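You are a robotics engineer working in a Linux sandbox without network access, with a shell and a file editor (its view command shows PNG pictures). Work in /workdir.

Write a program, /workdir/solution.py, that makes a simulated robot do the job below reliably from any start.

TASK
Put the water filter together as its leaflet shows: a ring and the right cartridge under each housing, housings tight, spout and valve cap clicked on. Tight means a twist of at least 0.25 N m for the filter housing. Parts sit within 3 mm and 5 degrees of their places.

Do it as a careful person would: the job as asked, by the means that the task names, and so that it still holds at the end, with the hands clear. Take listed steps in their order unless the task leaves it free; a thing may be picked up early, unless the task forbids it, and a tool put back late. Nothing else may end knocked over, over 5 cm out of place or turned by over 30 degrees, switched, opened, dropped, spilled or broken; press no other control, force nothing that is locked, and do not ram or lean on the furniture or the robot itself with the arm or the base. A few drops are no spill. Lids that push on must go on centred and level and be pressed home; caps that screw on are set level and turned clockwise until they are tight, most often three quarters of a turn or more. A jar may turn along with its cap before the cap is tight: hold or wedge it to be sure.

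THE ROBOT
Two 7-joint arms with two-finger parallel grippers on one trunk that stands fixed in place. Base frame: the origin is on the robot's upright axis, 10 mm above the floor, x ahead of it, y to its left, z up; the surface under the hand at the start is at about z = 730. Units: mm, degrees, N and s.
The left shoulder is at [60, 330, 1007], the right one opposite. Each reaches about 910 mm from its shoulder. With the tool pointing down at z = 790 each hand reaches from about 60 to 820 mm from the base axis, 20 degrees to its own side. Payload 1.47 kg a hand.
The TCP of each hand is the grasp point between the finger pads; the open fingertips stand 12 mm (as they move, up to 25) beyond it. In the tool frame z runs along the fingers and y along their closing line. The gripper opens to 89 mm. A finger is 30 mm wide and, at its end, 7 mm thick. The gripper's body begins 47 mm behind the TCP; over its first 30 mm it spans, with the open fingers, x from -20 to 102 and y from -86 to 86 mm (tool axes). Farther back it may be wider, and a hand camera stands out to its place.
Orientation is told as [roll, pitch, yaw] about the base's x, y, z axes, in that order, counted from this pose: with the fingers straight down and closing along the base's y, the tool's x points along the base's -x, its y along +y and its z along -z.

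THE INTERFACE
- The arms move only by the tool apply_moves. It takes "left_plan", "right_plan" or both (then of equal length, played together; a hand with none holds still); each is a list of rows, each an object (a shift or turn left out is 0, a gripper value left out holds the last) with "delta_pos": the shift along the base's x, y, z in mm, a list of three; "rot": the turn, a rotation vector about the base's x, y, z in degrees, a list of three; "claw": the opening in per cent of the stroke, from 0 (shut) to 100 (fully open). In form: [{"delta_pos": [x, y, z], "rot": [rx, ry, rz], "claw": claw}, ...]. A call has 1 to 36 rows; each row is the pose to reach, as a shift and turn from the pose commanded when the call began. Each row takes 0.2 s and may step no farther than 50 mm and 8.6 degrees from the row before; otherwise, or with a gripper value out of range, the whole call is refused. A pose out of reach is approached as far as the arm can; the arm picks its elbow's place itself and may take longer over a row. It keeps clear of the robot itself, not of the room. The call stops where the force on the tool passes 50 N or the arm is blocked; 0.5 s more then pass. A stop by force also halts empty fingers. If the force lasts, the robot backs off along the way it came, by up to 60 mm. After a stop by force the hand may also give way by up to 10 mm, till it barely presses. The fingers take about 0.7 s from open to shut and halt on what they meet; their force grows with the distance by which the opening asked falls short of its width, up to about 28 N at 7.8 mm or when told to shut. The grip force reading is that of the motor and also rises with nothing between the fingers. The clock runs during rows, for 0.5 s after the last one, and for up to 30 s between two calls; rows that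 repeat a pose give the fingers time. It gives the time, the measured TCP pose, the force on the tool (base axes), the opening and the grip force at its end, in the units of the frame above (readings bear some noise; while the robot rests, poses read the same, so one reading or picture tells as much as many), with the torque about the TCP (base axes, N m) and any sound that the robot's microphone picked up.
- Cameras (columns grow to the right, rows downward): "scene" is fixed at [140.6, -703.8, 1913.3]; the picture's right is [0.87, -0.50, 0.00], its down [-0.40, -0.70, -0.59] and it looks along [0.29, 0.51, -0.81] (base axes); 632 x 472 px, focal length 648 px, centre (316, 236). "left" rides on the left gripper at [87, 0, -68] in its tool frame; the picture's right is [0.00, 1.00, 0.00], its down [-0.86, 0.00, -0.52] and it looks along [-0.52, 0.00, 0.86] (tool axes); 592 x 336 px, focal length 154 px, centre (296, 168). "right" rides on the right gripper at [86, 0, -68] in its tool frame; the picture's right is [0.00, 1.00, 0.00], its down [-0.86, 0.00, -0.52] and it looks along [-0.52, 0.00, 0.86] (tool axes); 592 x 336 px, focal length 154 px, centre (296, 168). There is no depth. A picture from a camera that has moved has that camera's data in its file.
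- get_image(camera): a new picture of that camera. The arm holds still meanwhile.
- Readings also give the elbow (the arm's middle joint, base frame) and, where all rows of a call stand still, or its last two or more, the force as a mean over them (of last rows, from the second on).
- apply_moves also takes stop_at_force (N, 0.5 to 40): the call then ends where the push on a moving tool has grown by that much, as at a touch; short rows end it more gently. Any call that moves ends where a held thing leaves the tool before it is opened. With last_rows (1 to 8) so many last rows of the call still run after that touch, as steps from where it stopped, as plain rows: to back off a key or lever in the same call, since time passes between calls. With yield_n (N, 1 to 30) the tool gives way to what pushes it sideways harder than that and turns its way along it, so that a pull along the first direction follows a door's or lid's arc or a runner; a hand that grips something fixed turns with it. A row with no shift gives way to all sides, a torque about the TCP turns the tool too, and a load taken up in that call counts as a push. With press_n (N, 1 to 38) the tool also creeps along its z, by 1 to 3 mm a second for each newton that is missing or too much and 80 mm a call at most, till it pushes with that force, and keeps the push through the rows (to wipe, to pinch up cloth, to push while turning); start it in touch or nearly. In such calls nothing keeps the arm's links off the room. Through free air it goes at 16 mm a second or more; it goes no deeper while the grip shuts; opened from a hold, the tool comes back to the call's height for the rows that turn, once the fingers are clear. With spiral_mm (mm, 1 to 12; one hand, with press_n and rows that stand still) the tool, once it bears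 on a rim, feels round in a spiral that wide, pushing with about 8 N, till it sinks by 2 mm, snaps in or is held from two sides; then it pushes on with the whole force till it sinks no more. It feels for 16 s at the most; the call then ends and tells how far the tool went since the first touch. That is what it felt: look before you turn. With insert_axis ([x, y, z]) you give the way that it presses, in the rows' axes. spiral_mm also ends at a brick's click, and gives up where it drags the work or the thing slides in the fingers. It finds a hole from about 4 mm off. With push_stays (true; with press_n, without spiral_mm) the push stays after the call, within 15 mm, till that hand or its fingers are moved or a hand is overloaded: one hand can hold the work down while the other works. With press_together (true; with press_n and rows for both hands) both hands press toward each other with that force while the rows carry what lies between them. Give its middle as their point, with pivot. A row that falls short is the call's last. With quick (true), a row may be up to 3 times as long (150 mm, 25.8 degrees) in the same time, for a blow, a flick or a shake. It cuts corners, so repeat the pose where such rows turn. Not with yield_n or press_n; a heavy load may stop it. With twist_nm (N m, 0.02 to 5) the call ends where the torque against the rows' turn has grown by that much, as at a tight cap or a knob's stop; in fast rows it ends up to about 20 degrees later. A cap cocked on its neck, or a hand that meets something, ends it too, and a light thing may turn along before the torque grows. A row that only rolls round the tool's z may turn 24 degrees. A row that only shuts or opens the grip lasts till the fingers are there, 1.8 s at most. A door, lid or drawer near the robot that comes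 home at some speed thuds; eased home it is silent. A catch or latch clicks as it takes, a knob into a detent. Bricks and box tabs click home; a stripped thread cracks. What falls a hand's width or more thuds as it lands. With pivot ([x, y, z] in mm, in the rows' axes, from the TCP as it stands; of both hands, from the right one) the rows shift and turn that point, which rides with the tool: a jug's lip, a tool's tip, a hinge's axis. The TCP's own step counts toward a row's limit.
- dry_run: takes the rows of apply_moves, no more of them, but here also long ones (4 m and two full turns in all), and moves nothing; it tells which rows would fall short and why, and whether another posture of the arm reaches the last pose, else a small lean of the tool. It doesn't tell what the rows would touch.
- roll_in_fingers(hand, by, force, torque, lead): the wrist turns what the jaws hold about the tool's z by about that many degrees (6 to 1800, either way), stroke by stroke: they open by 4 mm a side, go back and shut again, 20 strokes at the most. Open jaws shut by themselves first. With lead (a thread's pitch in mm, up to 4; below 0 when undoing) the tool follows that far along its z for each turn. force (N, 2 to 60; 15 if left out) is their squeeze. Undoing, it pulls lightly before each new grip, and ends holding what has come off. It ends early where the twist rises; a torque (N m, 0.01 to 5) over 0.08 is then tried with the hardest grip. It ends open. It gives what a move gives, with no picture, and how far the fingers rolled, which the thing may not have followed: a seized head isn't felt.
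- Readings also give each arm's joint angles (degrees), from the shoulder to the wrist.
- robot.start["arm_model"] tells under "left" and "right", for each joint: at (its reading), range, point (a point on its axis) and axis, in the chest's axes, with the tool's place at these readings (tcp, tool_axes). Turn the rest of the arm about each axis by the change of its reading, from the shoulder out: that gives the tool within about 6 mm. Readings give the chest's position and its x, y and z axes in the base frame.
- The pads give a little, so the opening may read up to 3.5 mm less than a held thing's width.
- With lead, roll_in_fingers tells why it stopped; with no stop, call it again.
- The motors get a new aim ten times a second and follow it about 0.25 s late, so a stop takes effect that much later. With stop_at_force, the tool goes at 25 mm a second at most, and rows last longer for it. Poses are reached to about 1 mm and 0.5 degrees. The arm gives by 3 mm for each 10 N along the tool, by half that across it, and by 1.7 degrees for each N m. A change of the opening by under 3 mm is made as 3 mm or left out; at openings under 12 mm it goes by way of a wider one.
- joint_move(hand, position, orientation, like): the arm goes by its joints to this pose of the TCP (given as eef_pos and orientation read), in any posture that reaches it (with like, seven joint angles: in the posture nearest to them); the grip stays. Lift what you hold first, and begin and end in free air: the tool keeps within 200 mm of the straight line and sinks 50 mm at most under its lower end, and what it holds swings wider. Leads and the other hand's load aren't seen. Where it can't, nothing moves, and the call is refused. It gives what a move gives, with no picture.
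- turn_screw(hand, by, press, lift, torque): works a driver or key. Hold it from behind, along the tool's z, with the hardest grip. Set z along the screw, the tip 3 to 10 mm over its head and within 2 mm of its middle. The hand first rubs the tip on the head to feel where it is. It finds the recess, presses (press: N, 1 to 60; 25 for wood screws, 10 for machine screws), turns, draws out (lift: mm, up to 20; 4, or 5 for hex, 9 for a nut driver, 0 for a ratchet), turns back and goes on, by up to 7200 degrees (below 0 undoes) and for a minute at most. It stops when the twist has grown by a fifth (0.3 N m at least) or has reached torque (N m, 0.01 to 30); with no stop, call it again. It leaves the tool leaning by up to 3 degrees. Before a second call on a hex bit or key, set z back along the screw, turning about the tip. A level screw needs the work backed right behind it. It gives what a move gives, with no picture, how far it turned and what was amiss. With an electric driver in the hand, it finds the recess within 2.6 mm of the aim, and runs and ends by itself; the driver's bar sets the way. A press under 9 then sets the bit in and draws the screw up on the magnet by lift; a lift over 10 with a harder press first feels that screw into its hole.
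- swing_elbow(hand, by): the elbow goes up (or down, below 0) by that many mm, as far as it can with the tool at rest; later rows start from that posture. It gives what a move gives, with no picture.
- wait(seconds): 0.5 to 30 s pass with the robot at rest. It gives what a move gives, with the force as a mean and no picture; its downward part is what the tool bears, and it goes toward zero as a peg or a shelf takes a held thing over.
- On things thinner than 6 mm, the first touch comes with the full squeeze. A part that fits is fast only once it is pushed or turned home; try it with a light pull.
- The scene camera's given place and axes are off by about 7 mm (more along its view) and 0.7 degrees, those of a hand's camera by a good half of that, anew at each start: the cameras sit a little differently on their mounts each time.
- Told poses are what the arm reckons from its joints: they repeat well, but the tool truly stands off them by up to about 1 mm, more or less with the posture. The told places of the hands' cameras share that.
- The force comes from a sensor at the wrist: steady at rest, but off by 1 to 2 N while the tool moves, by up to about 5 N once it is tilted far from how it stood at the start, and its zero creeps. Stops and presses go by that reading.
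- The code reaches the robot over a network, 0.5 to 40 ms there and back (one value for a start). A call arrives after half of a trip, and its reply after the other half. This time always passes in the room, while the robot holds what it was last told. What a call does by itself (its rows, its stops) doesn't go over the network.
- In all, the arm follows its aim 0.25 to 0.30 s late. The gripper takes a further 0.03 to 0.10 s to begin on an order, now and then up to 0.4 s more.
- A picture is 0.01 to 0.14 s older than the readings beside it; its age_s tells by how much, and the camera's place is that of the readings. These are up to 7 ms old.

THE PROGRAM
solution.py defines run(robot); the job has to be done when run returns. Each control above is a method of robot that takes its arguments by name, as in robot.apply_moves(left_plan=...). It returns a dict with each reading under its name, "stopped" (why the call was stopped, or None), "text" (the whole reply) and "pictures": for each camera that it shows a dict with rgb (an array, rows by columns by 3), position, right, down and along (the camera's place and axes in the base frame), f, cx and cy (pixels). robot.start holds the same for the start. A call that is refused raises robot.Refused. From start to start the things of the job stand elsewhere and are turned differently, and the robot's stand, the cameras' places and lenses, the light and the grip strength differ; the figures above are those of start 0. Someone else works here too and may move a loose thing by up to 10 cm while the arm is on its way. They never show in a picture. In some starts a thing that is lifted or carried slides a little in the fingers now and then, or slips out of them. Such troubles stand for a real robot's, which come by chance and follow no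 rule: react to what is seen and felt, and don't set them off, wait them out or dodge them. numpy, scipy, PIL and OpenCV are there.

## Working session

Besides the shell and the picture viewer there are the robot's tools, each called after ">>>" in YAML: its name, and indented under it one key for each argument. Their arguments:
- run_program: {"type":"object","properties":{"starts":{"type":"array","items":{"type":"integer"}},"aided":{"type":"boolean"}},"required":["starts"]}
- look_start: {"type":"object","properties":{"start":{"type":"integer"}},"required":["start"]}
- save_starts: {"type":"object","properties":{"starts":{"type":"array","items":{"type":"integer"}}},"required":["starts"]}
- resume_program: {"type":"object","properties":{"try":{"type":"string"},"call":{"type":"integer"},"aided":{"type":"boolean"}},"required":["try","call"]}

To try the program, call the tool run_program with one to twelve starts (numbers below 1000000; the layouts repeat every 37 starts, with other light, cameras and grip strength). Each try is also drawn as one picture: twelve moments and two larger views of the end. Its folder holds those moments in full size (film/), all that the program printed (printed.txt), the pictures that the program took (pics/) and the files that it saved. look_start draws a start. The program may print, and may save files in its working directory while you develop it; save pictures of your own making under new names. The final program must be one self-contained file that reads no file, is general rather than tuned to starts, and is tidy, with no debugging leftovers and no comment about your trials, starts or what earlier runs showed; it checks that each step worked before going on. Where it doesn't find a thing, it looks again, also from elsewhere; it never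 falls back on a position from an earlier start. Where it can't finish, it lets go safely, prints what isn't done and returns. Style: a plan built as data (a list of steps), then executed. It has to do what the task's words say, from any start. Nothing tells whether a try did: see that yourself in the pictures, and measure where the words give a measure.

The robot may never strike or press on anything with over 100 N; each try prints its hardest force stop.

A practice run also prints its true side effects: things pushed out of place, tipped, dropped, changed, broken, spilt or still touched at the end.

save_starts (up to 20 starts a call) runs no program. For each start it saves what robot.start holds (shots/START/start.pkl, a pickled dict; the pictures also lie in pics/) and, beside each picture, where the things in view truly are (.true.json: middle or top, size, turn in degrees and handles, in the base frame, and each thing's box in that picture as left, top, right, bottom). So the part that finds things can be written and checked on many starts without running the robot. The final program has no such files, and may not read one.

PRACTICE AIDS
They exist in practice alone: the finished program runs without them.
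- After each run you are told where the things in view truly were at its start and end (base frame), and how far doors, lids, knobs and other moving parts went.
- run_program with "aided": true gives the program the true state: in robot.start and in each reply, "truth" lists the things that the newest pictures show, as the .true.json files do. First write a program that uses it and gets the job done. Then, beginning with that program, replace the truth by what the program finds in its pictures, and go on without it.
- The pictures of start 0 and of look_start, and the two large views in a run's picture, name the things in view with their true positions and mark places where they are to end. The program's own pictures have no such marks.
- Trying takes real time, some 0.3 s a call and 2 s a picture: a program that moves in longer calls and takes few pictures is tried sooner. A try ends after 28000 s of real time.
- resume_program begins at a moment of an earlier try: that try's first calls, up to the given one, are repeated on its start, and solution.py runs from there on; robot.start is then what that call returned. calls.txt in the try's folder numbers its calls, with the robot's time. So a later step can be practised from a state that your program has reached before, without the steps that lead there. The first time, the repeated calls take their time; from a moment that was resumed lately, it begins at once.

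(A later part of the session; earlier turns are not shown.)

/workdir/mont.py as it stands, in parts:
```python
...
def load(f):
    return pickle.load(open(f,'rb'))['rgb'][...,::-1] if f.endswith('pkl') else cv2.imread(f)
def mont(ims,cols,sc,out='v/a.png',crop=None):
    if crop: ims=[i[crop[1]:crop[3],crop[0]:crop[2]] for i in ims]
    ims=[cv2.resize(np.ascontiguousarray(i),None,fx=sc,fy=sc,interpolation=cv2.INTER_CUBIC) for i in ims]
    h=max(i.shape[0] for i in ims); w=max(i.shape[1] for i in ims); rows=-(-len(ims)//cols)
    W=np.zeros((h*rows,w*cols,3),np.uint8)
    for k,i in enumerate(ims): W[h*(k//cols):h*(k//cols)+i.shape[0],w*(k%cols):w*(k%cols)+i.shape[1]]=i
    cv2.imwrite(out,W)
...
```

View /workdir/v/a.png

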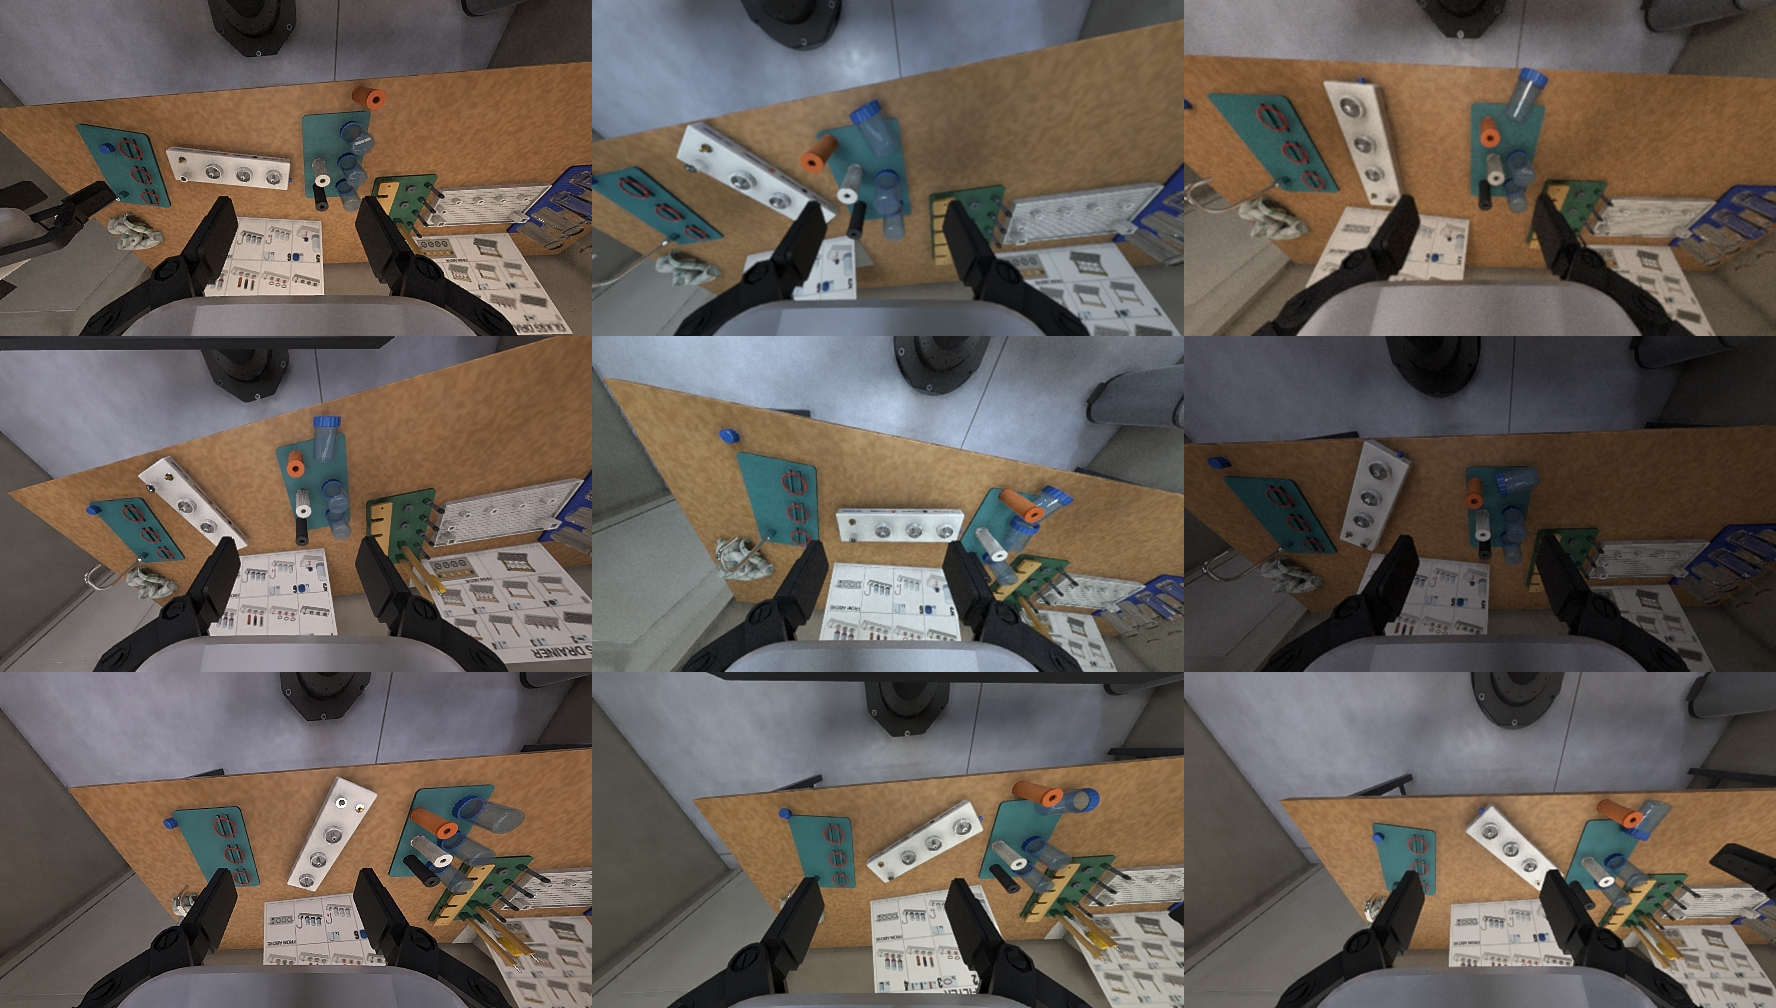

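```bash
cd /workdir; mkdir -p src; cat > src/10_head.py <<'E'
"""Assemble the three-stage water filter as its leaflet shows.

The hand cameras are calibrated on the outlines of the filter base and the two boards, and every
part is located by fitting its outline.  PLAN lists the leaflet's steps.  Each step is a loop of
look, carry, fasten and check, so a part that lies down, is out of one hand's reach, has been
moved or has slipped is simply taken up again from where it is seen.

Units: mm, degrees, N and N m, in the robot's base frame unless a name says otherwise.
"""
from collections import namedtuple
from functools import cached_property
from itertools import product

import cv2
import numpy as np
from scipy import ndimage
from scipy.optimize import least_squares
from scipy.spatial.transform import Rotation


class Trouble(Exception):
    """An action did not work out."""


# ---------------------------------------------------------------- geometry

UP = np.array([0.0, 0.0, 1.0])


def unit(v):
    return v / np.maximum(np.linalg.norm(v, axis=-1, keepdims=True), 1e-9)


def wrap(angle):
    return (angle + 180.0) % 360.0 - 180.0


def bearing(v):
    return np.degrees(np.arctan2(v[..., 1], v[..., 0]))


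def toward(angle):
    """The level unit vector(s) with that bearing."""
    a = np.radians(angle)
    return np.stack([np.cos(a), np.sin(a), np.zeros_like(a)], axis=-1)


def rotation(vector):
    return Rotation.from_rotvec(np.asarray(vector, float), degrees=True).as_matrix()


def flat_distance(a, b):
    return np.linalg.norm((a - b)[..., :2], axis=-1)


def ramp(x, zero, one):
    return np.clip((x - zero) / (one - zero), 0.0, 1.0)


class Frame(namedtuple("Frame", "at axes")):
    """A rigid pose: its origin, and its axes as columns."""

    @staticmethod
    def upright(at, yaw=0.0):
        return Frame(np.asarray(at, float), rotation(UP * yaw))

    def out(self, points):
        return np.asarray(points, float) @ self.axes.T + self.at

    def into(self, points):
        return (points - self.at) @ self.axes

    def carrying(self, local):
        return Frame(self.out(local.at), self.axes @ local.axes)

    def seen_from(self, other):
        return Frame(other.into(self.at), other.axes.T @ self.axes)

    def nudged(self, change):
        """Shifted by change[:3] and turned about its origin by change[3:]."""
        return Frame(self.at + change[:3], rotation(change[3:]) @ self.axes)

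    def shifted(self, shift):
        return Frame(self.at + shift, self.axes)

    @property
    def axis(self):
        return self.axes[:, 2]

    @property
    def yaw(self):
        return float(bearing(self.axes[:, 0]))

    @property
    def tilt(self):
        return float(np.degrees(np.arccos(np.clip(self.axes[2, 2], -1, 1))))


class Pose(namedtuple("Pose", "at turn lean")):
    """A tool pose whose closing line is level.

    turn is the bearing of the camera's side; a positive lean points the fingers to that side.
    """

    @property
    def frame(self):
        side, a = toward(self.turn), np.radians(self.lean)
        x, z = side * np.cos(a) + UP * np.sin(a), side * np.sin(a) - UP * np.cos(a)
        return Frame(self.at, np.column_stack([x, toward(self.turn - 90.0), z]))

    def shifted(self, shift):
        return Pose(self.at + shift, self.turn, self.lean)

    def at_height(self, z):
        return self.shifted(UP * (z - self.at[2]))


E
cat > src/20_arm.py <<'E'
# ---------------------------------------------------------------- the arms

FULL_GAP = 88.8
LOOK_DOWN = 31.0            # the lean at which a hand's camera looks straight down
CAMERA = np.array([86.5, 0.0, -68.0])
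TOOL_LENGTH, WRIST_OFFSET, ARM_SPAN = 247.0, 76.0, 648.0
MAX_ROWS = 36


def tip_length(gap):
    """How far the fingertips stand beyond the TCP: they swing on 55 mm links."""
    return np.sqrt(55.0 ** 2 - (gap / 2 - 8.9) ** 2) - 30.0


def hand_boxes(gap):
    """The hand as boxes (x, y and z ranges) in the tool frame; the fingers come first."""
    half, tip = gap / 2, tip_length(gap)
    finger = [((-15, 15), (half, half + 8), (tip - 18, tip)),
              ((-15, 15), (half, half + 14), (tip - 38, tip - 18)),
              ((-15, 15), (half + 2, half + 24), (tip - 52, tip - 38)),
              ((-15, 15), (half / 2 + 8, half + 38), (-85, tip - 52))]
    boxes = [(x, sorted(side * np.array(y)), z) for x, y, z in finger for side in (1, -1)]
    return np.array(boxes + [((-22, 22), (-50, 50), (-85, -62)),
                             ((-38, 38), (-52, 52), (-150, -85)),
                             ((-68, 45), (-45, 45), (-200, -125)),
                             ((-50, 50), (-55, 55), (-290, -200)),
                             ((72, 115), (-18, 18), (-105, -58))], float)


class Arm:
    """One arm with its gripper and camera."""

    def __init__(self, link, name):
        self.link, self.name = link, name
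        self.side = 1.0 if name == "left" else -1.0
        start = link.robot.start
        chest = Frame(np.array(start["chest position"]), np.array(start["chest axes"]).T)
        self.shoulder = chest.out(start["arm_model"][name]["point"][0])
        self.mount = np.zeros(6)    # the camera's error of place and turn, in its own axes

    def read(self, what):
        return np.array(self.link.last[f"{self.name}_{what}"], float)

    @property
    def gap(self):
        return float(self.read("finger_gap"))

    @property
    def frame(self):
        turned = Rotation.from_euler("xyz", self.read("orientation"), degrees=True).as_matrix()
        return Frame(self.read("eef_pos"), turned @ np.diag([-1.0, 1.0, -1.0]))

    @property
    def pose(self):
        at, axes = self.frame
        return Pose(at, float(bearing(axes[:, 1])) + 90.0,
                    float(np.degrees(np.arctan2(axes[2, 0], -axes[2, 2]))))

    def heading(self, pose):
        return bearing(pose.at - TOOL_LENGTH * pose.frame.axis - self.shoulder)

    def slack(self, pose):
        """How far a pose lies inside the arm's reach and the wrist's range; below 0, outside."""
        along, heading = pose.frame.axis, self.heading(pose)
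        outward = toward(heading)
        wrist = (pose.at - TOOL_LENGTH * along - self.shoulder
                 - WRIST_OFFSET * unit(outward - along * (outward @ along)))
        return min(ARM_SPAN - 8 - np.linalg.norm(wrist), wrist @ outward - 130,
                   2 * (158 - abs(wrap(pose.turn - heading))))

    def park_pose(self):
        at = self.shoulder + [310.0, 110.0 * self.side, 30.0]
        return Pose(at, 0.0, LOOK_DOWN - 6)

    def untangle(self):
        """Go to the parking place, with the elbow up and the wrist in the middle of its range."""
        pose = self.park_pose()
        angles = Rotation.from_matrix(pose.frame.axes @ np.diag([-1.0, 1.0, -1.0]))
        swing = -self.side * float(self.heading(pose))
        self.link.call("joint_move", hand=self.name, position=pose.at.tolist(),
                       orientation=angles.as_euler("xyz", degrees=True).tolist(),
                       like=[swing, -35, 0, 125, 0, 60, swing])

    def rows_to(self, poses, step, turn_step):
        """Rows through the poses that never turn the wrist across the end of its range."""
        origin, last, rows = self.frame, self.pose, []
        wrist = self.side * self.read("joint angles")[6]
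        for pose in poses:
            swing = wrap(self.heading(pose) - self.heading(last))
            turn = wrap(wrist + pose.turn - last.turn - swing) - wrist + swing
            wrist += turn - swing
            shift, lean = pose.at - last.at, pose.lean - last.lean
            size = max(np.linalg.norm(shift) / step, np.hypot(turn, lean) / turn_step)
            shares = list(np.arange(1, np.ceil(size) + 1) / max(np.ceil(size), 1)) or [1.0]
            if size > 1:
                shares.insert(-1, 1 - 0.25 / len(shares))
            for s in shares:
                at, axes = Pose(last.at + s * shift, last.turn + s * turn, last.lean + s * lean).frame
                spin = Rotation.from_matrix(axes @ origin.axes.T).as_rotvec(degrees=True)
                rows.append({"delta_pos": (at - origin.at).tolist(), "rot": spin.tolist()})
            last = pose
        return rows

    def play(self, rows, **options):
        """Run rows of any number; tells whether something stopped them."""
        shift, turn = np.zeros(3), Rotation.identity()
        for first in range(0, len(rows), MAX_ROWS):
            plan = []
            for row in rows[first:first + MAX_ROWS]:
                at = np.array(row.get("delta_pos", np.zeros(3)))
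                spin = Rotation.from_rotvec(row.get("rot", np.zeros(3)), degrees=True)
                plan.append({**row, "delta_pos": (at - shift).tolist(),
                             "rot": (spin * turn.inv()).as_rotvec(degrees=True).tolist()})
            if self.link.call("apply_moves", **{f"{self.name}_plan": plan}, **options)["stopped"]:
                return True
            shift, turn = at, spin
        return False

    def move(self, *poses, gap=None, step=42.0):
        """Move through free air."""
        rows = self.rows_to(poses, step, 7.5)
        rows.append(dict(rows[-1]))
        if gap is not None:
            rows[0]["claw"] = min(100.0, 100.0 * gap / FULL_GAP)
        if self.play(rows):
            raise Trouble(f"the {self.name} arm was stopped on its way")
        if np.linalg.norm(self.frame.at - poses[-1].at) > 8:
            raise Trouble(f"the {self.name} arm fell short")

    def feel_to(self, pose, force, step=5.0):
        """Move slowly; tells whether the hand met that force on the way."""
        return self.play(self.rows_to([pose], step, 4.0), stop_at_force=force)

    def set_gap(self, gap):
        claw = float(np.clip(100.0 * gap / FULL_GAP, 0, 100))
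        self.link.call("apply_moves", **{f"{self.name}_plan": [{"claw": claw}]})


class Link:
    """The way to the robot; it keeps the last readings and what has been heard."""

    def __init__(self, robot):
        self.robot, self.last, self.heard = robot, robot.start, ""

    def call(self, control, **arguments):
        try:
            reply = getattr(self.robot, control)(**arguments)
        except self.robot.Refused as refusal:
            raise Trouble(f"{control} was refused: {refusal}") from refusal
        self.last = {**self.last, **reply}
        self.heard += " ".join(line for line in reply["text"].splitlines() if line.startswith("heard"))
        return reply


E
cat > dev/log.py <<'E'

# ---- development logging
import pickle, time
class Spy:
    def __init__(s, robot):
        s.r=robot; s.start=robot.start; s.Refused=robot.Refused; s.meta=[]; s.n=0; s.f=open('log.txt','w'); s.truth={}
    def __getattr__(s, name):
        def f(**kw):
            s.n+=1
            try: r=getattr(s.r,name)(**kw)
            except s.Refused as e:
                s.f.write('%d %s REFUSED %s\n'%(s.n,name,e)); raise
            h=kw.get('hand') or kw.get('camera') or ('left' if 'left_plan' in kw else 'right')
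            if name=='get_image':
                s.meta.append(dict(n=s.n,cam=h,tag=TAG[0],truth=r.get('truth'),read={k:v for k,v in r.items() if k.startswith(('left','right'))},pic={k:v for k,v in r['pictures'][h].items() if k!='rgb'}))
                pickle.dump((dict((k,v) for k,v in s.start.items() if k!='pictures'),s.meta),open('meta.pkl','wb'))
                s.f.write('%d pic %s #%d\n'%(s.n,h,len(s.meta)-1))
                if r.get('truth'): s.truth=r['truth']
            elif name=='dry_run': s.f.write('%d dry %s\n'%(s.n,r['text'][:400]))
            else:
                o={k:v for k,v in kw.items() if 'plan' not in k and k not in('hand','position','orientation','like')}
                ex=[l[:150] for l in r['text'].split('\n') if not l.startswith(('left_','right_','chest','time_s')) and 'joints allow' not in l]
                s.f.write('%d t%.0f %s %s %d %s -> %s %s F%s Tz%s g%s/%s q%s %s\n'%(s.n,r['time_s'],name[:5],h[0],len(kw.get(h+'_plan',[])),o or '',r[h+'_eef_pos'],r[h+'_orientation'],r[h+'_force'],r[h+'_wrist_torque'][2],r[h+'_finger_gap'],r[h+'_grasp_force'],[round(q) for q in r[h+'_joint angles']],ex or ''))
            s.f.flush()
            return r
        return f
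TAG=['']
E
cat > dev/c1.py <<'E'
def run(robot):
    spy=Spy(robot); link=Link(spy); arms={n:Arm(link,n) for n in('left','right')}
    T=robot.start['truth']; g=lambda n:[t for t in T if n in t['name']]
    z0=g('filter base')[0]['foot_top_z'][0]
    def pic(a,tag): TAG[0]=tag; link.call('get_image',camera=a if isinstance(a,str) else a.name)
    for a in arms.values():
        p=a.pose; a.move(Pose(np.array([min(p.at[0],450),p.at[1],1080]),p.turn,p.lean)); a.untangle()
    pic('scene','survey')
    def eye_pose(a,eye,rel,lean):
        turn=bearing(eye-a.shoulder)+rel; P=Pose(np.zeros(3),turn,lean)
        return P.shifted(eye-P.frame.out(CAMERA))
    for a in arms.values():
        pic(a,'survey')
        a.move(Pose(np.array([470,130*a.side,1040.]),-a.side*10,33)); pic(a,'survey')
        a.move(Pose(np.array([520,400*a.side,1040.]),0,33)); pic(a,'survey')
        c=np.array(g('filter base')[0]['centre']); d=c-a.shoulder; d[2]=0; r=min(np.linalg.norm(d)-40,540); c=a.shoulder+unit(d)*r; c[2]=z0+190
        hd=bearing(d)
        for rel,lean in[(-90,0),(0,35),(0,-15),(90,0)]:
            a.move(Pose(c,hd+rel,lean)); pic(a,'calib')
        for n in (['ic cartridge','on cartridge','housing'] if a.name=='left' else ['ring','valve','spout']):
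            for t in g(n)[:1 if n=='ring' else 3]:
                c=np.array(t['centre']); top=t['foot_top_z'][1]
                if n=='spout': c=c-36*toward(t['yaw'])
                h=z0+(200 if n=='spout' else 145 if a.name=='left' else 90)
                P=eye_pose(a,np.array([c[0],c[1],h+103]),0,31)
                hi=max(a.pose.at[2],h)
                a.move(a.pose.at_height(hi),P.at_height(hi),P); pic(a,'above '+t['name'])
                P=Pose(np.array([c[0],c[1],h]),P.turn+(0 if n=='spout' else 70),0)
                if a.slack(P)<5: P=Pose(P.at,bearing(c-a.shoulder),22)
                a.move(P); pic(a,'hover '+t['name'])
        a.move(a.pose.at_height(z0+200),a.park_pose())
E
cat src/10_head.py src/20_arm.py dev/log.py dev/c1.py > solution.py
```

```text
(no output)
```

>>> run_program:
  starts: [0,4,8,9,27,29,35,30]
  aided: true

```text
start 0: the program crashed; ended at 111 s after 67 calls; force stops 0; side effects: none; picture: runs/009_start0/film.png
truly, at the start (base frame, mm): filter base middle [576.0, -68.0, 758.0], turned 127.0 degrees; cotton cartridge middle [577.0, 177.0, 784.0], turned -26.0 degrees; carbon cartridge middle [675.0, 202.0, 784.0], turned -84.0 degrees; ceramic cartridge middle [406.0, 158.0, 776.0], turned 123.0 degrees; sealing ring middle [559.0, -335.0, 748.0], turned -86.0 degrees; sealing ring middle [649.0, -329.0, 748.0], turned -86.0 degrees; sealing ring middle [739.0, -323.0, 748.0], turned -86.0 degrees; filter housing middle [422.0, 258.0, 762.0], turned -174.0 degrees; filter housing middle [596.0, 273.0, 766.0], turned 91.0 degrees; filter housing middle [681.0, 279.0, 766.0], turned -157.0 degrees; swan-neck spout middle [707.0, -411.0, 816.0], turned -176.0 degrees; valve cap middle [474.0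, -385.0, 740.0], turned -154.0 degrees; seal board middle [652.0, -369.0, 744.0], turned -86.0 degrees; cartridge board middle [581.0, 238.0, 734.0], turned -84.0 degrees
truly, at the end (base frame, mm): filter base middle [576.0, -68.0, 758.0], turned 127.0 degrees; cotton cartridge middle [577.0, 177.0, 784.0], turned -26.0 degrees; carbon cartridge middle [675.0, 202.0, 784.0], turned -84.0 degrees; ceramic cartridge middle [406.0, 158.0, 776.0], turned 123.0 degrees; sealing ring middle [559.0, -335.0, 748.0], turned -86.0 degrees; sealing ring middle [649.0, -329.0, 748.0], turned -86.0 degrees; sealing ring middle [739.0, -323.0, 748.0], turned -86.0 degrees; filter housing middle [422.0, 258.0, 762.0], turned -174.0 degrees; filter housing middle [596.0, 273.0, 766.0], turned 91.0 degrees; filter housing middle [681.0, 279.0, 766.0], turned -157.0 degrees; swan-neck spout middle [707.0, -411.0, 816.0], turned -176.0 degrees; valve cap middle [474.0, -385.0, 740.0], turned -154.0 degrees; seal board middle [652.0, -369.0, 744.0], turned -86.0 degrees; checked towel middle [907.0, -511.0, 750.0], its own corners [[802.0, -484.0, 731.0], [841.0, -591.0, 731.0], [988.0, -553.0, 731.0], [902.0, -425.0, 740.0]], 27% lying open; peg middle [639.0, 558.0, 771.0], turned -85.0 degrees; thumb nut middle [654.0, 505.0, 746.0], turned -85.0 degrees
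Traceback (most recent call last):
  File "solution.py", line 328, in run
    a.move(P); pic(a,'hover '+t['name'])
    ~~~~~~^^^
  File "solution.py", line 245, in move
    raise Trouble(f"the {self.name} arm fell short")
<run_path>.Trouble: the right arm fell short

start 4: the program ran to its end; ended at 115 s after 69 calls; force stops 0; side effects: none; picture: runs/009_start4/film.png
truly, at the start (base frame, mm): filter base middle [598.0, 171.0, 759.0], turned -136.0 degrees; cotton cartridge middle [554.0, 384.0, 785.0], turned 83.0 degrees; carbon cartridge middle [668.0, 383.0, 785.0], turned -139.0 degrees; ceramic cartridge middle [483.0, 336.0, 785.0], turned -113.0 degrees; sealing ring middle [600.0, -173.0, 749.0], turned -78.0 degrees; sealing ring middle [688.0, -154.0, 749.0], turned -78.0 degrees; sealing ring middle [776.0, -135.0, 749.0], turned -78.0 degrees; filter housing middle [450.0, 437.0, 765.0], turned 149.0 degrees; filter housing middle [577.0, 457.0, 787.0], turned -80.0 degrees; filter housing middle [666.0, 473.0, 787.0], turned -80.0 degrees; swan-neck spout middle [758.0, -226.0, 817.0], turned -168.0 degrees; valve cap middle [576.0, -273.0, 748.0], turned -168.0 degrees; cartridge board middle [584.0, 418.0, 735.0], turned -80.0 degrees; thumb nut middle [658.0, 690.0, 746.0], turned -80.0 degrees; peg middle [639.0, 741.0, 772.0], turned -80.0 degrees; seal board middle [697.0, -193.0, 745.0], turned -78.0 degrees
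truly, at the end (base frame, mm): filter base middle [598.0, 171.0, 759.0], turned -136.0 degrees; cotton cartridge middle [554.0, 384.0, 785.0], turned 83.0 degrees; carbon cartridge middle [668.0, 383.0, 785.0], turned -139.0 degrees; ceramic cartridge middle [483.0, 336.0, 785.0], turned -113.0 degrees; sealing ring middle [600.0, -173.0, 749.0], turned -78.0 degrees; sealing ring middle [688.0, -154.0, 749.0], turned -78.0 degrees; sealing ring middle [776.0, -135.0, 749.0], turned -78.0 degrees; filter housing middle [450.0, 437.0, 765.0], turned 149.0 degrees; filter housing middle [577.0, 457.0, 787.0], turned -80.0 degrees; filter housing middle [666.0, 473.0, 787.0], turned -80.0 degrees; swan-neck spout middle [758.0, -226.0, 817.0], turned -168.0 degrees; valve cap middle [576.0, -273.0, 748.0], turned -168.0 degrees; cartridge board middle [584.0, 418.0, 735.0], turned -80.0 degrees

start 8: the program ran to its end; ended at 113 s after 69 calls; force stops 0; side effects: none; picture: runs/009_start8/film.png
truly, at the start (base frame, mm): filter base middle [593.0, -68.0, 772.0], turned 159.0 degrees; cotton cartridge middle [578.0, 192.0, 798.0], turned -87.0 degrees; carbon cartridge middle [646.0, 198.0, 798.0], turned 178.0 degrees; ceramic cartridge middle [502.0, 163.0, 798.0], turned 122.0 degrees; sealing ring middle [533.0, -327.0, 762.0], turned -86.0 degrees; sealing ring middle [623.0, -321.0, 762.0], turned -86.0 degrees; sealing ring middle [713.0, -315.0, 762.0], turned -86.0 degrees; filter housing middle [484.0, 272.0, 800.0], turned -87.0 degrees; filter housing middle [574.0, 277.0, 800.0], turned -87.0 degrees; filter housing middle [664.0, 282.0, 800.0], turned -87.0 degrees; swan-neck spout middle [681.0, -403.0, 829.0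], turned -176.0 degrees; valve cap middle [522.0, -466.0, 758.0], turned -94.0 degrees; seal board middle [626.0, -361.0, 758.0], turned -86.0 degrees; peg middle [673.0, 544.0, 785.0], turned -86.0 degrees
truly, at the end (base frame, mm): filter base middle [593.0, -68.0, 772.0], turned 159.0 degrees; cotton cartridge middle [578.0, 192.0, 798.0], turned -87.0 degrees; carbon cartridge middle [646.0, 198.0, 798.0], turned 178.0 degrees; ceramic cartridge middle [502.0, 163.0, 798.0], turned 122.0 degrees; sealing ring middle [533.0, -327.0, 762.0], turned -86.0 degrees; sealing ring middle [623.0, -321.0, 762.0], turned -86.0 degrees; sealing ring middle [713.0, -315.0, 762.0], turned -86.0 degrees; filter housing middle [484.0, 272.0, 800.0], turned -87.0 degrees; filter housing middle [574.0, 277.0, 800.0], turned -87.0 degrees; filter housing middle [664.0, 282.0, 800.0], turned -87.0 degrees; swan-neck spout middle [681.0, -403.0, 829.0], turned -176.0 degrees; valve cap middle [522.0, -466.0, 758.0], turned -94.0 degrees; seal board middle [626.0, -361.0, 758.0], turned -86.0 degrees; peg middle [673.0, 544.0, 785.0], turned -86.0 degrees; cartridge board middle [576.0, 237.0, 748.0], turned -87.0 degrees; thumb nut middle [687.0, 491.0, 759.0], turned -86.0 degrees

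start 9: the program crashed; ended at 108 s after 67 calls; force stops 0; side effects: none; picture: runs/009_start9/film.png
truly, at the start (base frame, mm): filter base middle [580.0, -193.0, 771.0], turned -5.0 degrees; cotton cartridge middle [604.0, 124.0, 797.0], turned 75.0 degrees; carbon cartridge middle [689.0, 100.0, 797.0], turned -92.0 degrees; ceramic cartridge middle [509.0, 108.0, 797.0], turned -92.0 degrees; sealing ring middle [489.0, -397.0, 761.0], turned -92.0 degrees; sealing ring middle [579.0, -400.0, 761.0], turned -92.0 degrees; sealing ring middle [669.0, -404.0, 761.0], turned -92.0 degrees; filter housing middle [447.0, 179.0, 776.0], turned -179.0 degrees; filter housing middle [603.0, 189.0, 799.0], turned -92.0 degrees; filter housing middle [693.0, 185.0, 799.0], turned -92.0 degrees; swan-neck spout middle [628.0, -488.0, 829.0], turned 178.0 degrees; valve cap middle [455.0, -597.0, 753.0], turned 13.0 degrees; cartridge board middle [601.0, 149.0, 747.0], turned -92.0 degrees; seal board middle [577.0, -440.0, 757.0], turned -92.0 degrees
truly, at the end (base frame, mm): filter base middle [580.0, -193.0, 771.0], turned -5.0 degrees; cotton cartridge middle [604.0, 124.0, 797.0], turned 75.0 degrees; carbon cartridge middle [689.0, 100.0, 797.0], turned -92.0 degrees; ceramic cartridge middle [509.0, 108.0, 797.0], turned -92.0 degrees; sealing ring middle [489.0, -397.0, 761.0], turned -92.0 degrees; sealing ring middle [579.0, -400.0, 761.0], turned -92.0 degrees; sealing ring middle [669.0, -404.0, 761.0], turned -92.0 degrees; filter housing middle [447.0, 179.0, 776.0], turned -179.0 degrees; filter housing middle [603.0, 189.0, 799.0], turned -92.0 degrees; filter housing middle [693.0, 185.0, 799.0], turned -92.0 degrees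; swan-neck spout middle [628.0, -488.0, 829.0], turned 178.0 degrees; valve cap middle [455.0, -597.0, 753.0], turned 13.0 degrees; seal board middle [577.0, -440.0, 757.0], turned -92.0 degrees; checked towel middle [841.0, -641.0, 762.0], its own corners [[741.0, -600.0, 744.0], [765.0, -712.0, 744.0], [916.0, -693.0, 744.0], [847.0, -555.0, 753.0]], 27% lying open; filter leaflet middle [915.0, -177.0, 876.0], turned -100.0 degrees
Traceback (most recent call last):
  File "solution.py", line 328, in run
    a.move(P); pic(a,'hover '+t['name'])
    ~~~~~~^^^
  File "solution.py", line 245, in move
    raise Trouble(f"the {self.name} arm fell short")
<run_path>.Trouble: the right arm fell short

start 27: the program ran to its end; ended at 112 s after 69 calls; force stops 0; side effects: none; picture: runs/009_start27/film.png
truly, at the start (base frame, mm): filter base middle [603.0, -230.0, 765.0], turned -90.0 degrees; cotton cartridge middle [632.0, 11.0, 791.0], turned -100.0 degrees; carbon cartridge middle [735.0, 9.0, 791.0], turned 93.0 degrees; ceramic cartridge middle [506.0, 36.0, 791.0], turned -28.0 degrees; sealing ring middle [474.0, -496.0, 755.0], turned -102.0 degrees; sealing ring middle [562.0, -514.0, 755.0], turned -102.0 degrees; sealing ring middle [651.0, -532.0, 755.0], turned -102.0 degrees; filter housing middle [527.0, 116.0, 771.0], turned -133.0 degrees; filter housing middle [620.0, 100.0, 773.0], turned 2.0 degrees; filter housing middle [736.0, 78.0, 793.0], turned -100.0 degrees; swan-neck spout middle [597.0, -608.0, 823.0], turned 168.0 degrees; valve cap middle [368.0, -604.0, 747.0], turned -150.0 degrees; seal board middle [554.0, -553.0, 751.0], turned -102.0 degrees; cartridge board middle [640.0, 55.0, 741.0], turned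 -100.0 degrees
truly, at the end (base frame, mm): filter base middle [603.0, -230.0, 765.0], turned -90.0 degrees; cotton cartridge middle [632.0, 11.0, 791.0], turned -100.0 degrees; carbon cartridge middle [735.0, 9.0, 791.0], turned 93.0 degrees; ceramic cartridge middle [506.0, 36.0, 791.0], turned -28.0 degrees; sealing ring middle [474.0, -496.0, 755.0], turned -102.0 degrees; sealing ring middle [562.0, -514.0, 755.0], turned -102.0 degrees; sealing ring middle [651.0, -532.0, 755.0], turned -102.0 degrees; filter housing middle [527.0, 116.0, 771.0], turned -133.0 degrees; filter housing middle [620.0, 100.0, 773.0], turned 2.0 degrees; filter housing middle [736.0, 78.0, 793.0], turned -100.0 degrees; swan-neck spout middle [597.0, -608.0, 823.0], turned 168.0 degrees; valve cap middle [368.0, -604.0, 747.0], turned -150.0 degrees; seal board middle [554.0, -553.0, 751.0], turned -102.0 degrees

start 29: the program ran to its end; ended at 114 s after 69 calls; force stops 0; side effects: none; picture: runs/009_start29/film.png
truly, at the start (base frame, mm): filter base middle [540.0, 3.0, 778.0], turned -53.0 degrees; cotton cartridge middle [542.0, 235.0, 804.0], turned -21.0 degrees; carbon cartridge middle [634.0, 262.0, 804.0], turned -85.0 degrees; ceramic cartridge middle [375.0, 237.0, 796.0], turned -128.0 degrees; sealing ring middle [506.0, -253.0, 768.0], turned -93.0 degrees; sealing ring middle [596.0, -257.0, 768.0], turned -93.0 degrees; sealing ring middle [686.0, -262.0, 768.0], turned -93.0 degrees; filter housing middle [403.0, 328.0, 785.0], turned -81.0 degrees; filter housing middle [537.0, 338.0, 806.0], turned -85.0 degrees; filter housing middle [627.0, 346.0, 806.0], turned -85.0 degrees; swan-neck spout middle [644.0, -345.0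, 836.0], turned 177.0 degrees; valve cap middle [443.0, -373.0, 765.0], turned -42.0 degrees; cartridge board middle [541.0, 299.0, 754.0], turned -85.0 degrees; seal board middle [594.0, -297.0, 764.0], turned -93.0 degrees
truly, at the end (base frame, mm): filter base middle [540.0, 3.0, 778.0], turned -53.0 degrees; cotton cartridge middle [542.0, 235.0, 804.0], turned -21.0 degrees; carbon cartridge middle [634.0, 262.0, 804.0], turned -85.0 degrees; ceramic cartridge middle [375.0, 237.0, 796.0], turned -128.0 degrees; sealing ring middle [506.0, -253.0, 768.0], turned -93.0 degrees; sealing ring middle [596.0, -257.0, 768.0], turned -93.0 degrees; sealing ring middle [686.0, -262.0, 768.0], turned -93.0 degrees; filter housing middle [403.0, 328.0, 785.0], turned -81.0 degrees; filter housing middle [537.0, 338.0, 806.0], turned -85.0 degrees; filter housing middle [627.0, 346.0, 806.0], turned -85.0 degrees; swan-neck spout middle [644.0, -345.0, 836.0], turned 177.0 degrees; valve cap middle [443.0, -373.0, 765.0], turned -42.0 degrees; cartridge board middle [541.0, 299.0, 754.0], turned -85.0 degrees; seal board middle [594.0, -297.0, 764.0], turned -93.0 degrees; peg middle [617.0, 617.0, 791.0], turned -85.0 degrees; thumb nut middle [632.0, 564.0, 765.0], turned -85.0 degrees

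start 35: the program ran to its end; ended at 112 s after 69 calls; force stops 0; side effects: none; picture: runs/009_start35/film.png
truly, at the start (base frame, mm): filter base middle [603.0, -91.0, 767.0], turned 46.0 degrees; cotton cartridge middle [644.0, 139.0, 793.0], turned -89.0 degrees; carbon cartridge middle [751.0, 132.0, 793.0], turned 33.0 degrees; ceramic cartridge middle [466.0, 127.0, 785.0], turned -56.0 degrees; sealing ring middle [577.0, -385.0, 757.0], turned -99.0 degrees; sealing ring middle [666.0, -399.0, 757.0], turned -99.0 degrees; sealing ring middle [755.0, -413.0, 757.0], turned -99.0 degrees; filter housing middle [493.0, 223.0, 771.0], turned 179.0 degrees; filter housing middle [643.0, 224.0, 795.0], turned -89.0 degrees; filter housing middle [733.0, 225.0, 795.0], turned -89.0 degrees; swan-neck spout middle [704.0, -491.0, 824.0], turned 171.0 degrees; valve cap middle [548.0, -490.0, 756.0], turned -40.0 degrees; cartridge board middle [644.0, 184.0, 743.0], turned -89.0 degrees
truly, at the end (base frame, mm): filter base middle [603.0, -91.0, 767.0], turned 46.0 degrees; cotton cartridge middle [644.0, 139.0, 793.0], turned -89.0 degrees; carbon cartridge middle [751.0, 132.0, 793.0], turned 33.0 degrees; ceramic cartridge middle [466.0, 127.0, 785.0], turned -56.0 degrees; sealing ring middle [577.0, -385.0, 757.0], turned -99.0 degrees; sealing ring middle [666.0, -399.0, 757.0], turned -99.0 degrees; sealing ring middle [755.0, -413.0, 757.0], turned -99.0 degrees; filter housing middle [493.0, 223.0, 771.0], turned 179.0 degrees; filter housing middle [597.0, 213.0, 795.0], turned -89.0 degrees; filter housing middle [733.0, 225.0, 795.0], turned -89.0 degrees; swan-neck spout middle [704.0, -491.0, 824.0], turned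 171.0 degrees; valve cap middle [548.0, -490.0, 756.0], turned -40.0 degrees; seal board middle [659.0, -438.0, 753.0], turned -99.0 degrees

start 30: the program ran to its end; ended at 118 s after 69 calls; force stops 0; side effects: none; picture: runs/009_start30/film.png
truly, at the start (base frame, mm): filter base middle [530.0, -57.0, 759.0], turned -33.0 degrees; cotton cartridge middle [572.0, 244.0, 785.0], turned -90.0 degrees; carbon cartridge middle [643.0, 251.0, 785.0], turned 140.0 degrees; ceramic cartridge middle [477.0, 224.0, 785.0], turned 146.0 degrees; sealing ring middle [513.0, -300.0, 749.0], turned -93.0 degrees; sealing ring middle [603.0, -304.0, 749.0], turned -93.0 degrees; sealing ring middle [692.0, -309.0, 749.0], turned -93.0 degrees; filter housing middle [457.0, 327.0, 767.0], turned 106.0 degrees; filter housing middle [571.0, 329.0, 787.0], turned -90.0 degrees; filter housing middle [661.0, 330.0, 787.0], turned -90.0 degrees; swan-neck spout middle [651.0, -392.0, 817.0], turned 177.0 degrees; valve cap middle [421.0, -393.0, 741.0], turned -44.0 degrees; cartridge board middle [571.0, 289.0, 735.0], turned -90.0 degrees; seal board middle [600.0, -344.0, 745.0], turned -93.0 degrees
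truly, at the end (base frame, mm): filter base middle [530.0, -57.0, 759.0], turned -33.0 degrees; cotton cartridge middle [572.0, 244.0, 785.0], turned -90.0 degrees; carbon cartridge middle [643.0, 251.0, 785.0], turned 140.0 degrees; ceramic cartridge middle [477.0, 224.0, 785.0], turned 146.0 degrees; sealing ring middle [513.0, -300.0, 749.0], turned -93.0 degrees; sealing ring middle [603.0, -304.0, 749.0], turned -93.0 degrees; sealing ring middle [692.0, -309.0, 749.0], turned -93.0 degrees; filter housing middle [457.0, 327.0, 767.0], turned 106.0 degrees; filter housing middle [571.0, 329.0, 787.0], turned -90.0 degrees; filter housing middle [661.0, 330.0, 787.0], turned -90.0 degrees; swan-neck spout middle [651.0, -392.0, 817.0], turned 177.0 degrees; valve cap middle [421.0, -393.0, 741.0], turned -44.0 degrees; seal board middle [600.0, -344.0, 745.0], turned -93.0 degrees; cartridge board middle [571.0, 289.0, 735.0], turned -90.0 degrees
```

```bash
cd /workdir; tail -4 runs/009_start0/log.txt | cut -c1-260; tail -3 runs/009_start9/log.txt | cut -c1-260; grep -v pic runs/009_start4/log.txt | head -16 | cut -c1-170; ls -la --time-style=full-iso runs/009_start*/log.txt | awk '{print $7,$9}'
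cat > data.py <<'E'
import pickle,cv2,glob,numpy as np
def load_run(d):
    start,meta=pickle.load(open(f'runs/{d}/meta.pkl','rb'))
    fs=sorted(f for f in glob.glob(f'runs/{d}/pics/*.png') if '/000_' not in f)
    fs.sort(key=lambda f:int(f.split('/')[-1].split('_')[0]))
    fs=fs[len(fs)-len(meta):]
    for m,f in zip(meta,fs):
        assert m['cam'] in f
        m['pic']['rgb']=cv2.imread(f)[...,::-1].copy(); m['file']=f
    return start,meta
E
python3 - <<'E'
from data import *; from mont import *
s,m=load_run('009_start0')
mont([x['pic']['rgb'][...,::-1] for x in m[1:10]],3,1)
E
```

```text
64 pic right #30
65 t109 apply r 18  -> [704.4, -404.2, 929.9] [0.1, 30.9, 173.4] F[-0.4, -0.1, 0.5] Tz0.01 g88.8/0.1 q[-156, -62, 103, 69, -102, -64, 141] 
66 pic right #31
67 t111 apply r 7  -> [712.5, -405.2, 930.4] [0.2, 24.0, 173.4] F[-0.4, -0.2, 0.5] Tz0.02 g88.8/0.0 q[-175, -72, 96, 28, -97, -80, 163] ['right hand out of reach, approached as far as the arm can: row 2 (row 2: joint 1 at its end (1 is at the shoulder); short 
65 t107 apply r 15  -> [626.8, -479.0, 942.8] [0.4, 31.2, 165.4] F[0.3, -0.5, -1.3] Tz0.04 g88.9/0.1 q[-149, -56, 94, 94, -100, -64, 128] 
66 pic right #31
67 t108 apply r 7  -> [644.8, -483.1, 942.5] [0.0, 14.9, 165.4] F[0.5, 0.0, -0.3] Tz0.01 g88.9/0.0 q[-175, -71, 91, 44, -98, -90, 155] ['right hand out of reach, approached as far as the arm can: row 3 (row 3: joint 1 at its end (1 is at the shoulder); short b
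1 t2 apply l 5  -> [448.7, 457.5, 1079.7] [0.0, -0.1, 0.1] F[0.0, -0.1, -0.1] Tz-0.01 g88.9/0.1 q[-79, -23, 49, 112, 18, 84, 146] 
2 t6 joint l 0  -> [370.2, 440.1, 1036.8] [0.0, 25.1, 180.0] F[0.0, 0.3, 0.2] Tz-0.01 g88.9/0.0 q[-38, -50, 10, 152, 24, 57, -40] 
3 t7 apply r 4  -> [449.5, -6.5, 1079.8] [0.0, -0.1, 0.0] F[0.4, 0.1, 0.5] Tz0.0 g88.9/0.0 q[19, 6, 22, 92, -2, 83, -139] 
4 t10 joint r 0  -> [370.1, -440.6, 1036.8] [-0.3, 25.0, 179.7] F[-0.4, -0.2, 0.2] Tz0.0 g88.9/0.1 q[-39, -50, 10, 152, 24, 58, -40] 
7 t13 apply l 10  -> [469.4, 129.7, 1039.9] [0.2, 32.8, 170.3] F[-0.2, 0.3, 0.2] Tz-0.01 g88.9/0.1 q[-30, -43, 52, 140, 40, 41, -11] 
9 t15 apply l 9  -> [520.5, 400.5, 1040.4] [-0.3, 32.9, 179.5] F[-0.1, 0.1, 0.0] Tz0.0 g88.9/0.1 q[-43, -27, 30, 140, 34, 36, -35] 
11 t19 apply l 17  -> [558.9, 182.1, 921.0] [-0.1, 0.3, 73.7] F[-0.1, 0.1, 0.0] Tz0.01 g88.9/0.0 q[-21, 15, 41, 110, -11, 59, -82] 
13 t23 apply l 15  -> [559.5, 182.4, 921.0] [0.0, 34.9, 163.3] F[-0.2, 0.2, 0.2] Tz-0.01 g88.9/0.1 q[-25, -2, 43, 143, 9, 3, -7] 
15 t25 apply l 9  -> [559.6, 182.3, 920.6] [-0.1, -14.9, 163.7] F[0.1, -0.3, 0.2] Tz-0.01 g88.9/0.1 q[-16, 30, 41, 90, -17, 82, 12] 
17 t28 apply l 15  -> [560.5, 182.0, 921.5] [-0.1, 0.0, -106.4] F[-0.1, 0.0, 0.0] Tz0.01 g88.9/0.0 q[-10, 14, 28, 109, -8, 59, 96] 
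19 t32 apply l 17  -> [443.3, 335.2, 875.7] [0.3, 30.8, -179.2] F[-0.2, 0.1, 0.5] Tz0.0 g88.9/0.1 q[1, -21, -2, 169, -2, 1, 1] 
21 t36 apply l 13  -> [483.6, 336.7, 876.3] [-0.4, 0.1, -109.4] F[0.1, -0.1, 0.1] Tz0.01 g88.9/0.0 q[-30, -1, 29, 134, 1, 47, 69] 
23 t39 apply l 14  -> [514.6, 379.6, 876.0] [0.5, 31.1, -173.4] F[0.0, 0.0, 0.0] Tz0.01 g88.9/0.0 q[-10, -6, 5, 155, 8, 0, -6] 
25 t42 apply l 13  -> [554.5, 383.6, 875.9] [-0.1, -0.1, -104.0] F[0.0, -0.2, -0.1] Tz0.0 g88.9/0.2 q[-33, 13, 28, 118, -8, 51, 76] 
27 t46 apply l 15  -> [628.5, 379.8, 876.3] [0.1, 31.0, -174.6] F[-0.2, 0.2, 0.0] Tz-0.01 g88.9/0.0 q[-38, 15, 30, 130, -35, 8, 28] 
29 t49 apply l 13  -> [668.3, 383.2, 875.8] [0.0, -0.1, -105.2] F[-0.1, -0.2, -0.1] Tz0.0 g88.9/0.1 q[-22, 34, 22, 88, -14, 61, 78] 
22:11:40.289258333 runs/009_start0/log.txt
22:11:40.424983595 runs/009_start27/log.txt
22:11:54.477096401 runs/009_start29/log.txt
22:11:45.200983797 runs/009_start30/log.txt
22:11:53.486025362 runs/009_start35/log.txt
22:11:55.268984221 runs/009_start4/log.txt
22:11:40.562880599 runs/009_start8/log.txt
22:11:51.876984078 runs/009_start9/log.txt
```

View /workdir/v/a.png

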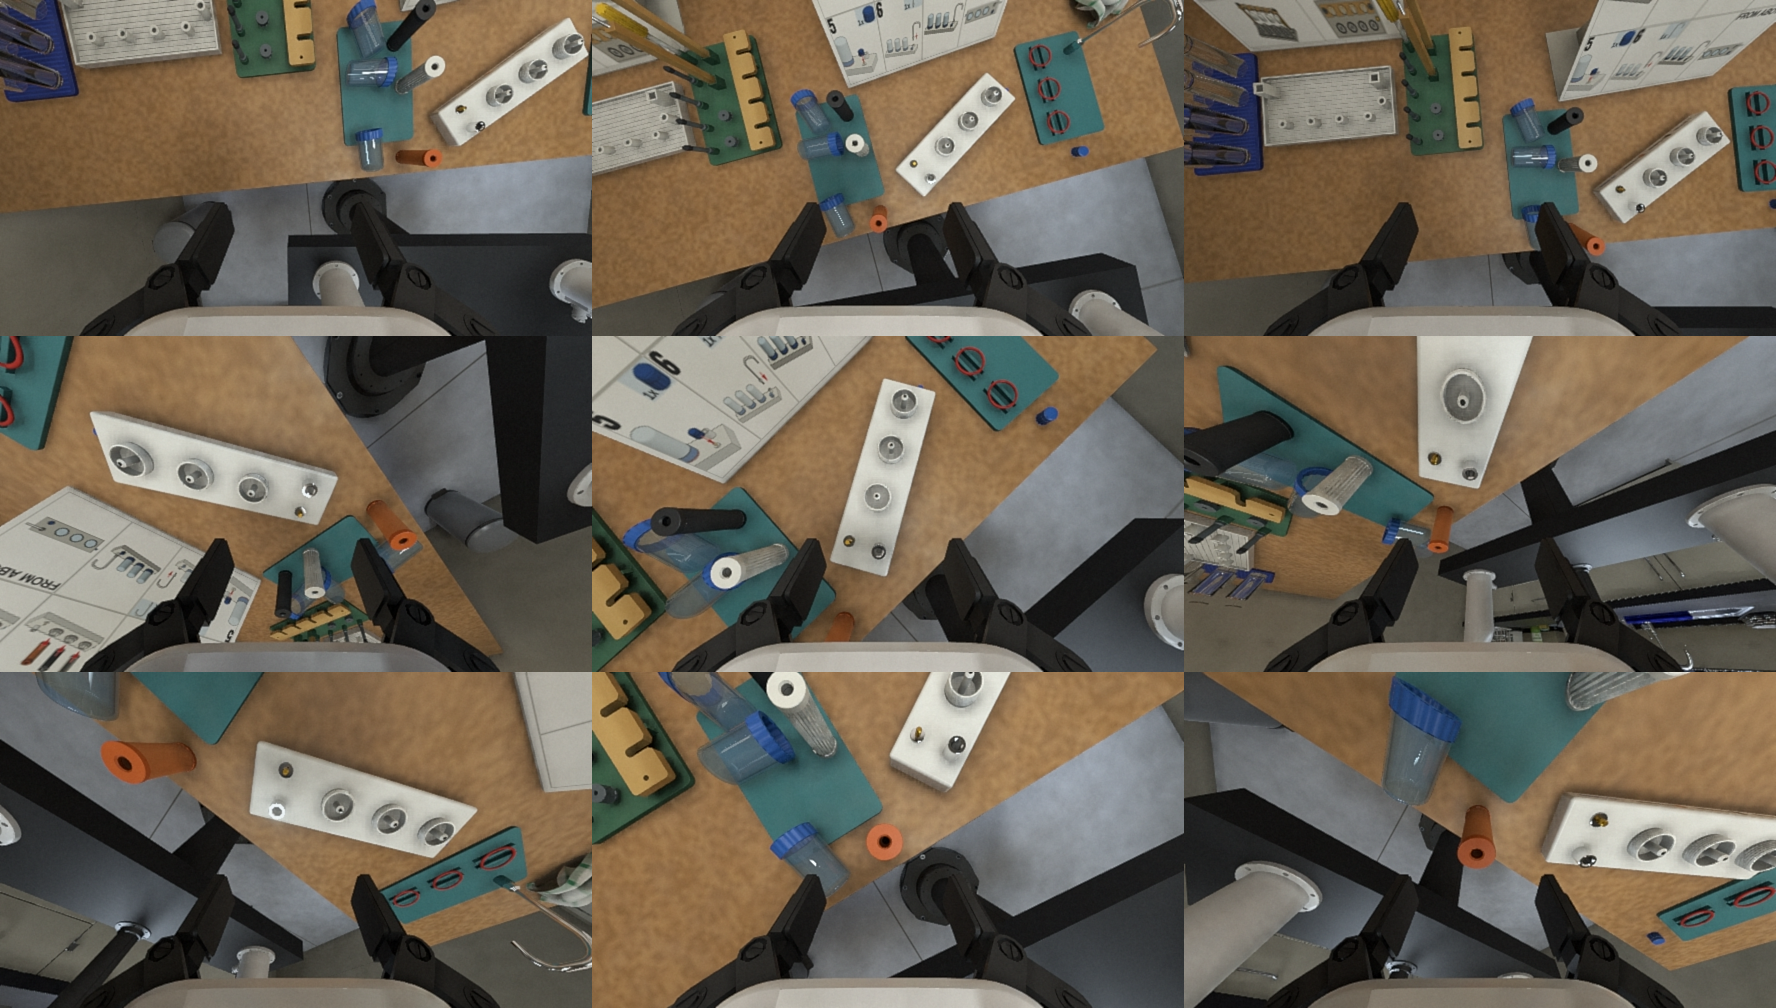

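```bash
cd /workdir; cat > lib.py <<'E'
import glob
exec(''.join(open(f).read() for f in sorted(glob.glob('/workdir/src/*.py'))))
np.set_printoptions(precision=2,suppress=True,linewidth=170)
E
python3 - <<'E'
from lib import *; from data import *; from mont import *
import pickle
def proj(P,X):
    A=np.array([P['right'],P['down'],P['along']]).T; Y=(X-P['position'])@A
    return Y[...,:2]/Y[...,2:]*P['f']+[P['cx']-.5,P['cy']-.5]
ims=[]
for s,h in[(30,'left'),(1,'left'),(33,'right'),(31,'left'),(27,'left')]:
    d=pickle.load(open(f'shots/{s}/start.pkl','rb')); P=d['pictures']['scene']
    F=Frame(np.array(d[h+'_eef_pos']),np.diag([-1.,1,-1])); im=cv2.resize(P['rgb'][...,::-1],None,fx=2.5,fy=2.5,interpolation=cv2.INTER_CUBIC)
    for b in hand_boxes(88.8):
        uv=proj(P,F.out(list(product(*b))))*2.5+.75
        cv2.polylines(im,[cv2.convexHull(uv.astype(np.int32))],True,(0,255,0),1)
    c=(proj(P,F.out([10,0,-120]))*2.5).astype(int); x0=max(0,c[0]-190);y0=max(0,c[1]-330); ims.append(im[y0:y0+660,x0:x0+380])
mont(ims,5,1)
H=np.zeros((500,600,3));N=np.zeros((500,600))
for r in [0,4,8,9,27,29,35,30]:
    s,M=load_run(f'009_start{r}')
    for m in M[8:]:
        im=cv2.GaussianBlur(m['pic']['rgb'].astype(np.float32),(0,0),.8)[40:230,170:420]+4
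        u=np.log(im[...,0]/im[...,1]); v=np.log(im[...,2]/im[...,1])
        i=np.clip(250-v*200,0,499).astype(int); j=np.clip(300+u*200,0,599).astype(int)
        np.add.at(N,(i,j),1); np.add.at(H,(i,j),im)
H=H/np.maximum(H.max(2,keepdims=True),1)*np.clip(np.log(N+1)/5,0,1)[...,None]*255
H=H[...,::-1].astype(np.uint8).copy(); H[50::100,::4]=255; H[::4,::100]=255
cv2.imwrite('v/b.png',H)
E
```

```text
(no output)
```

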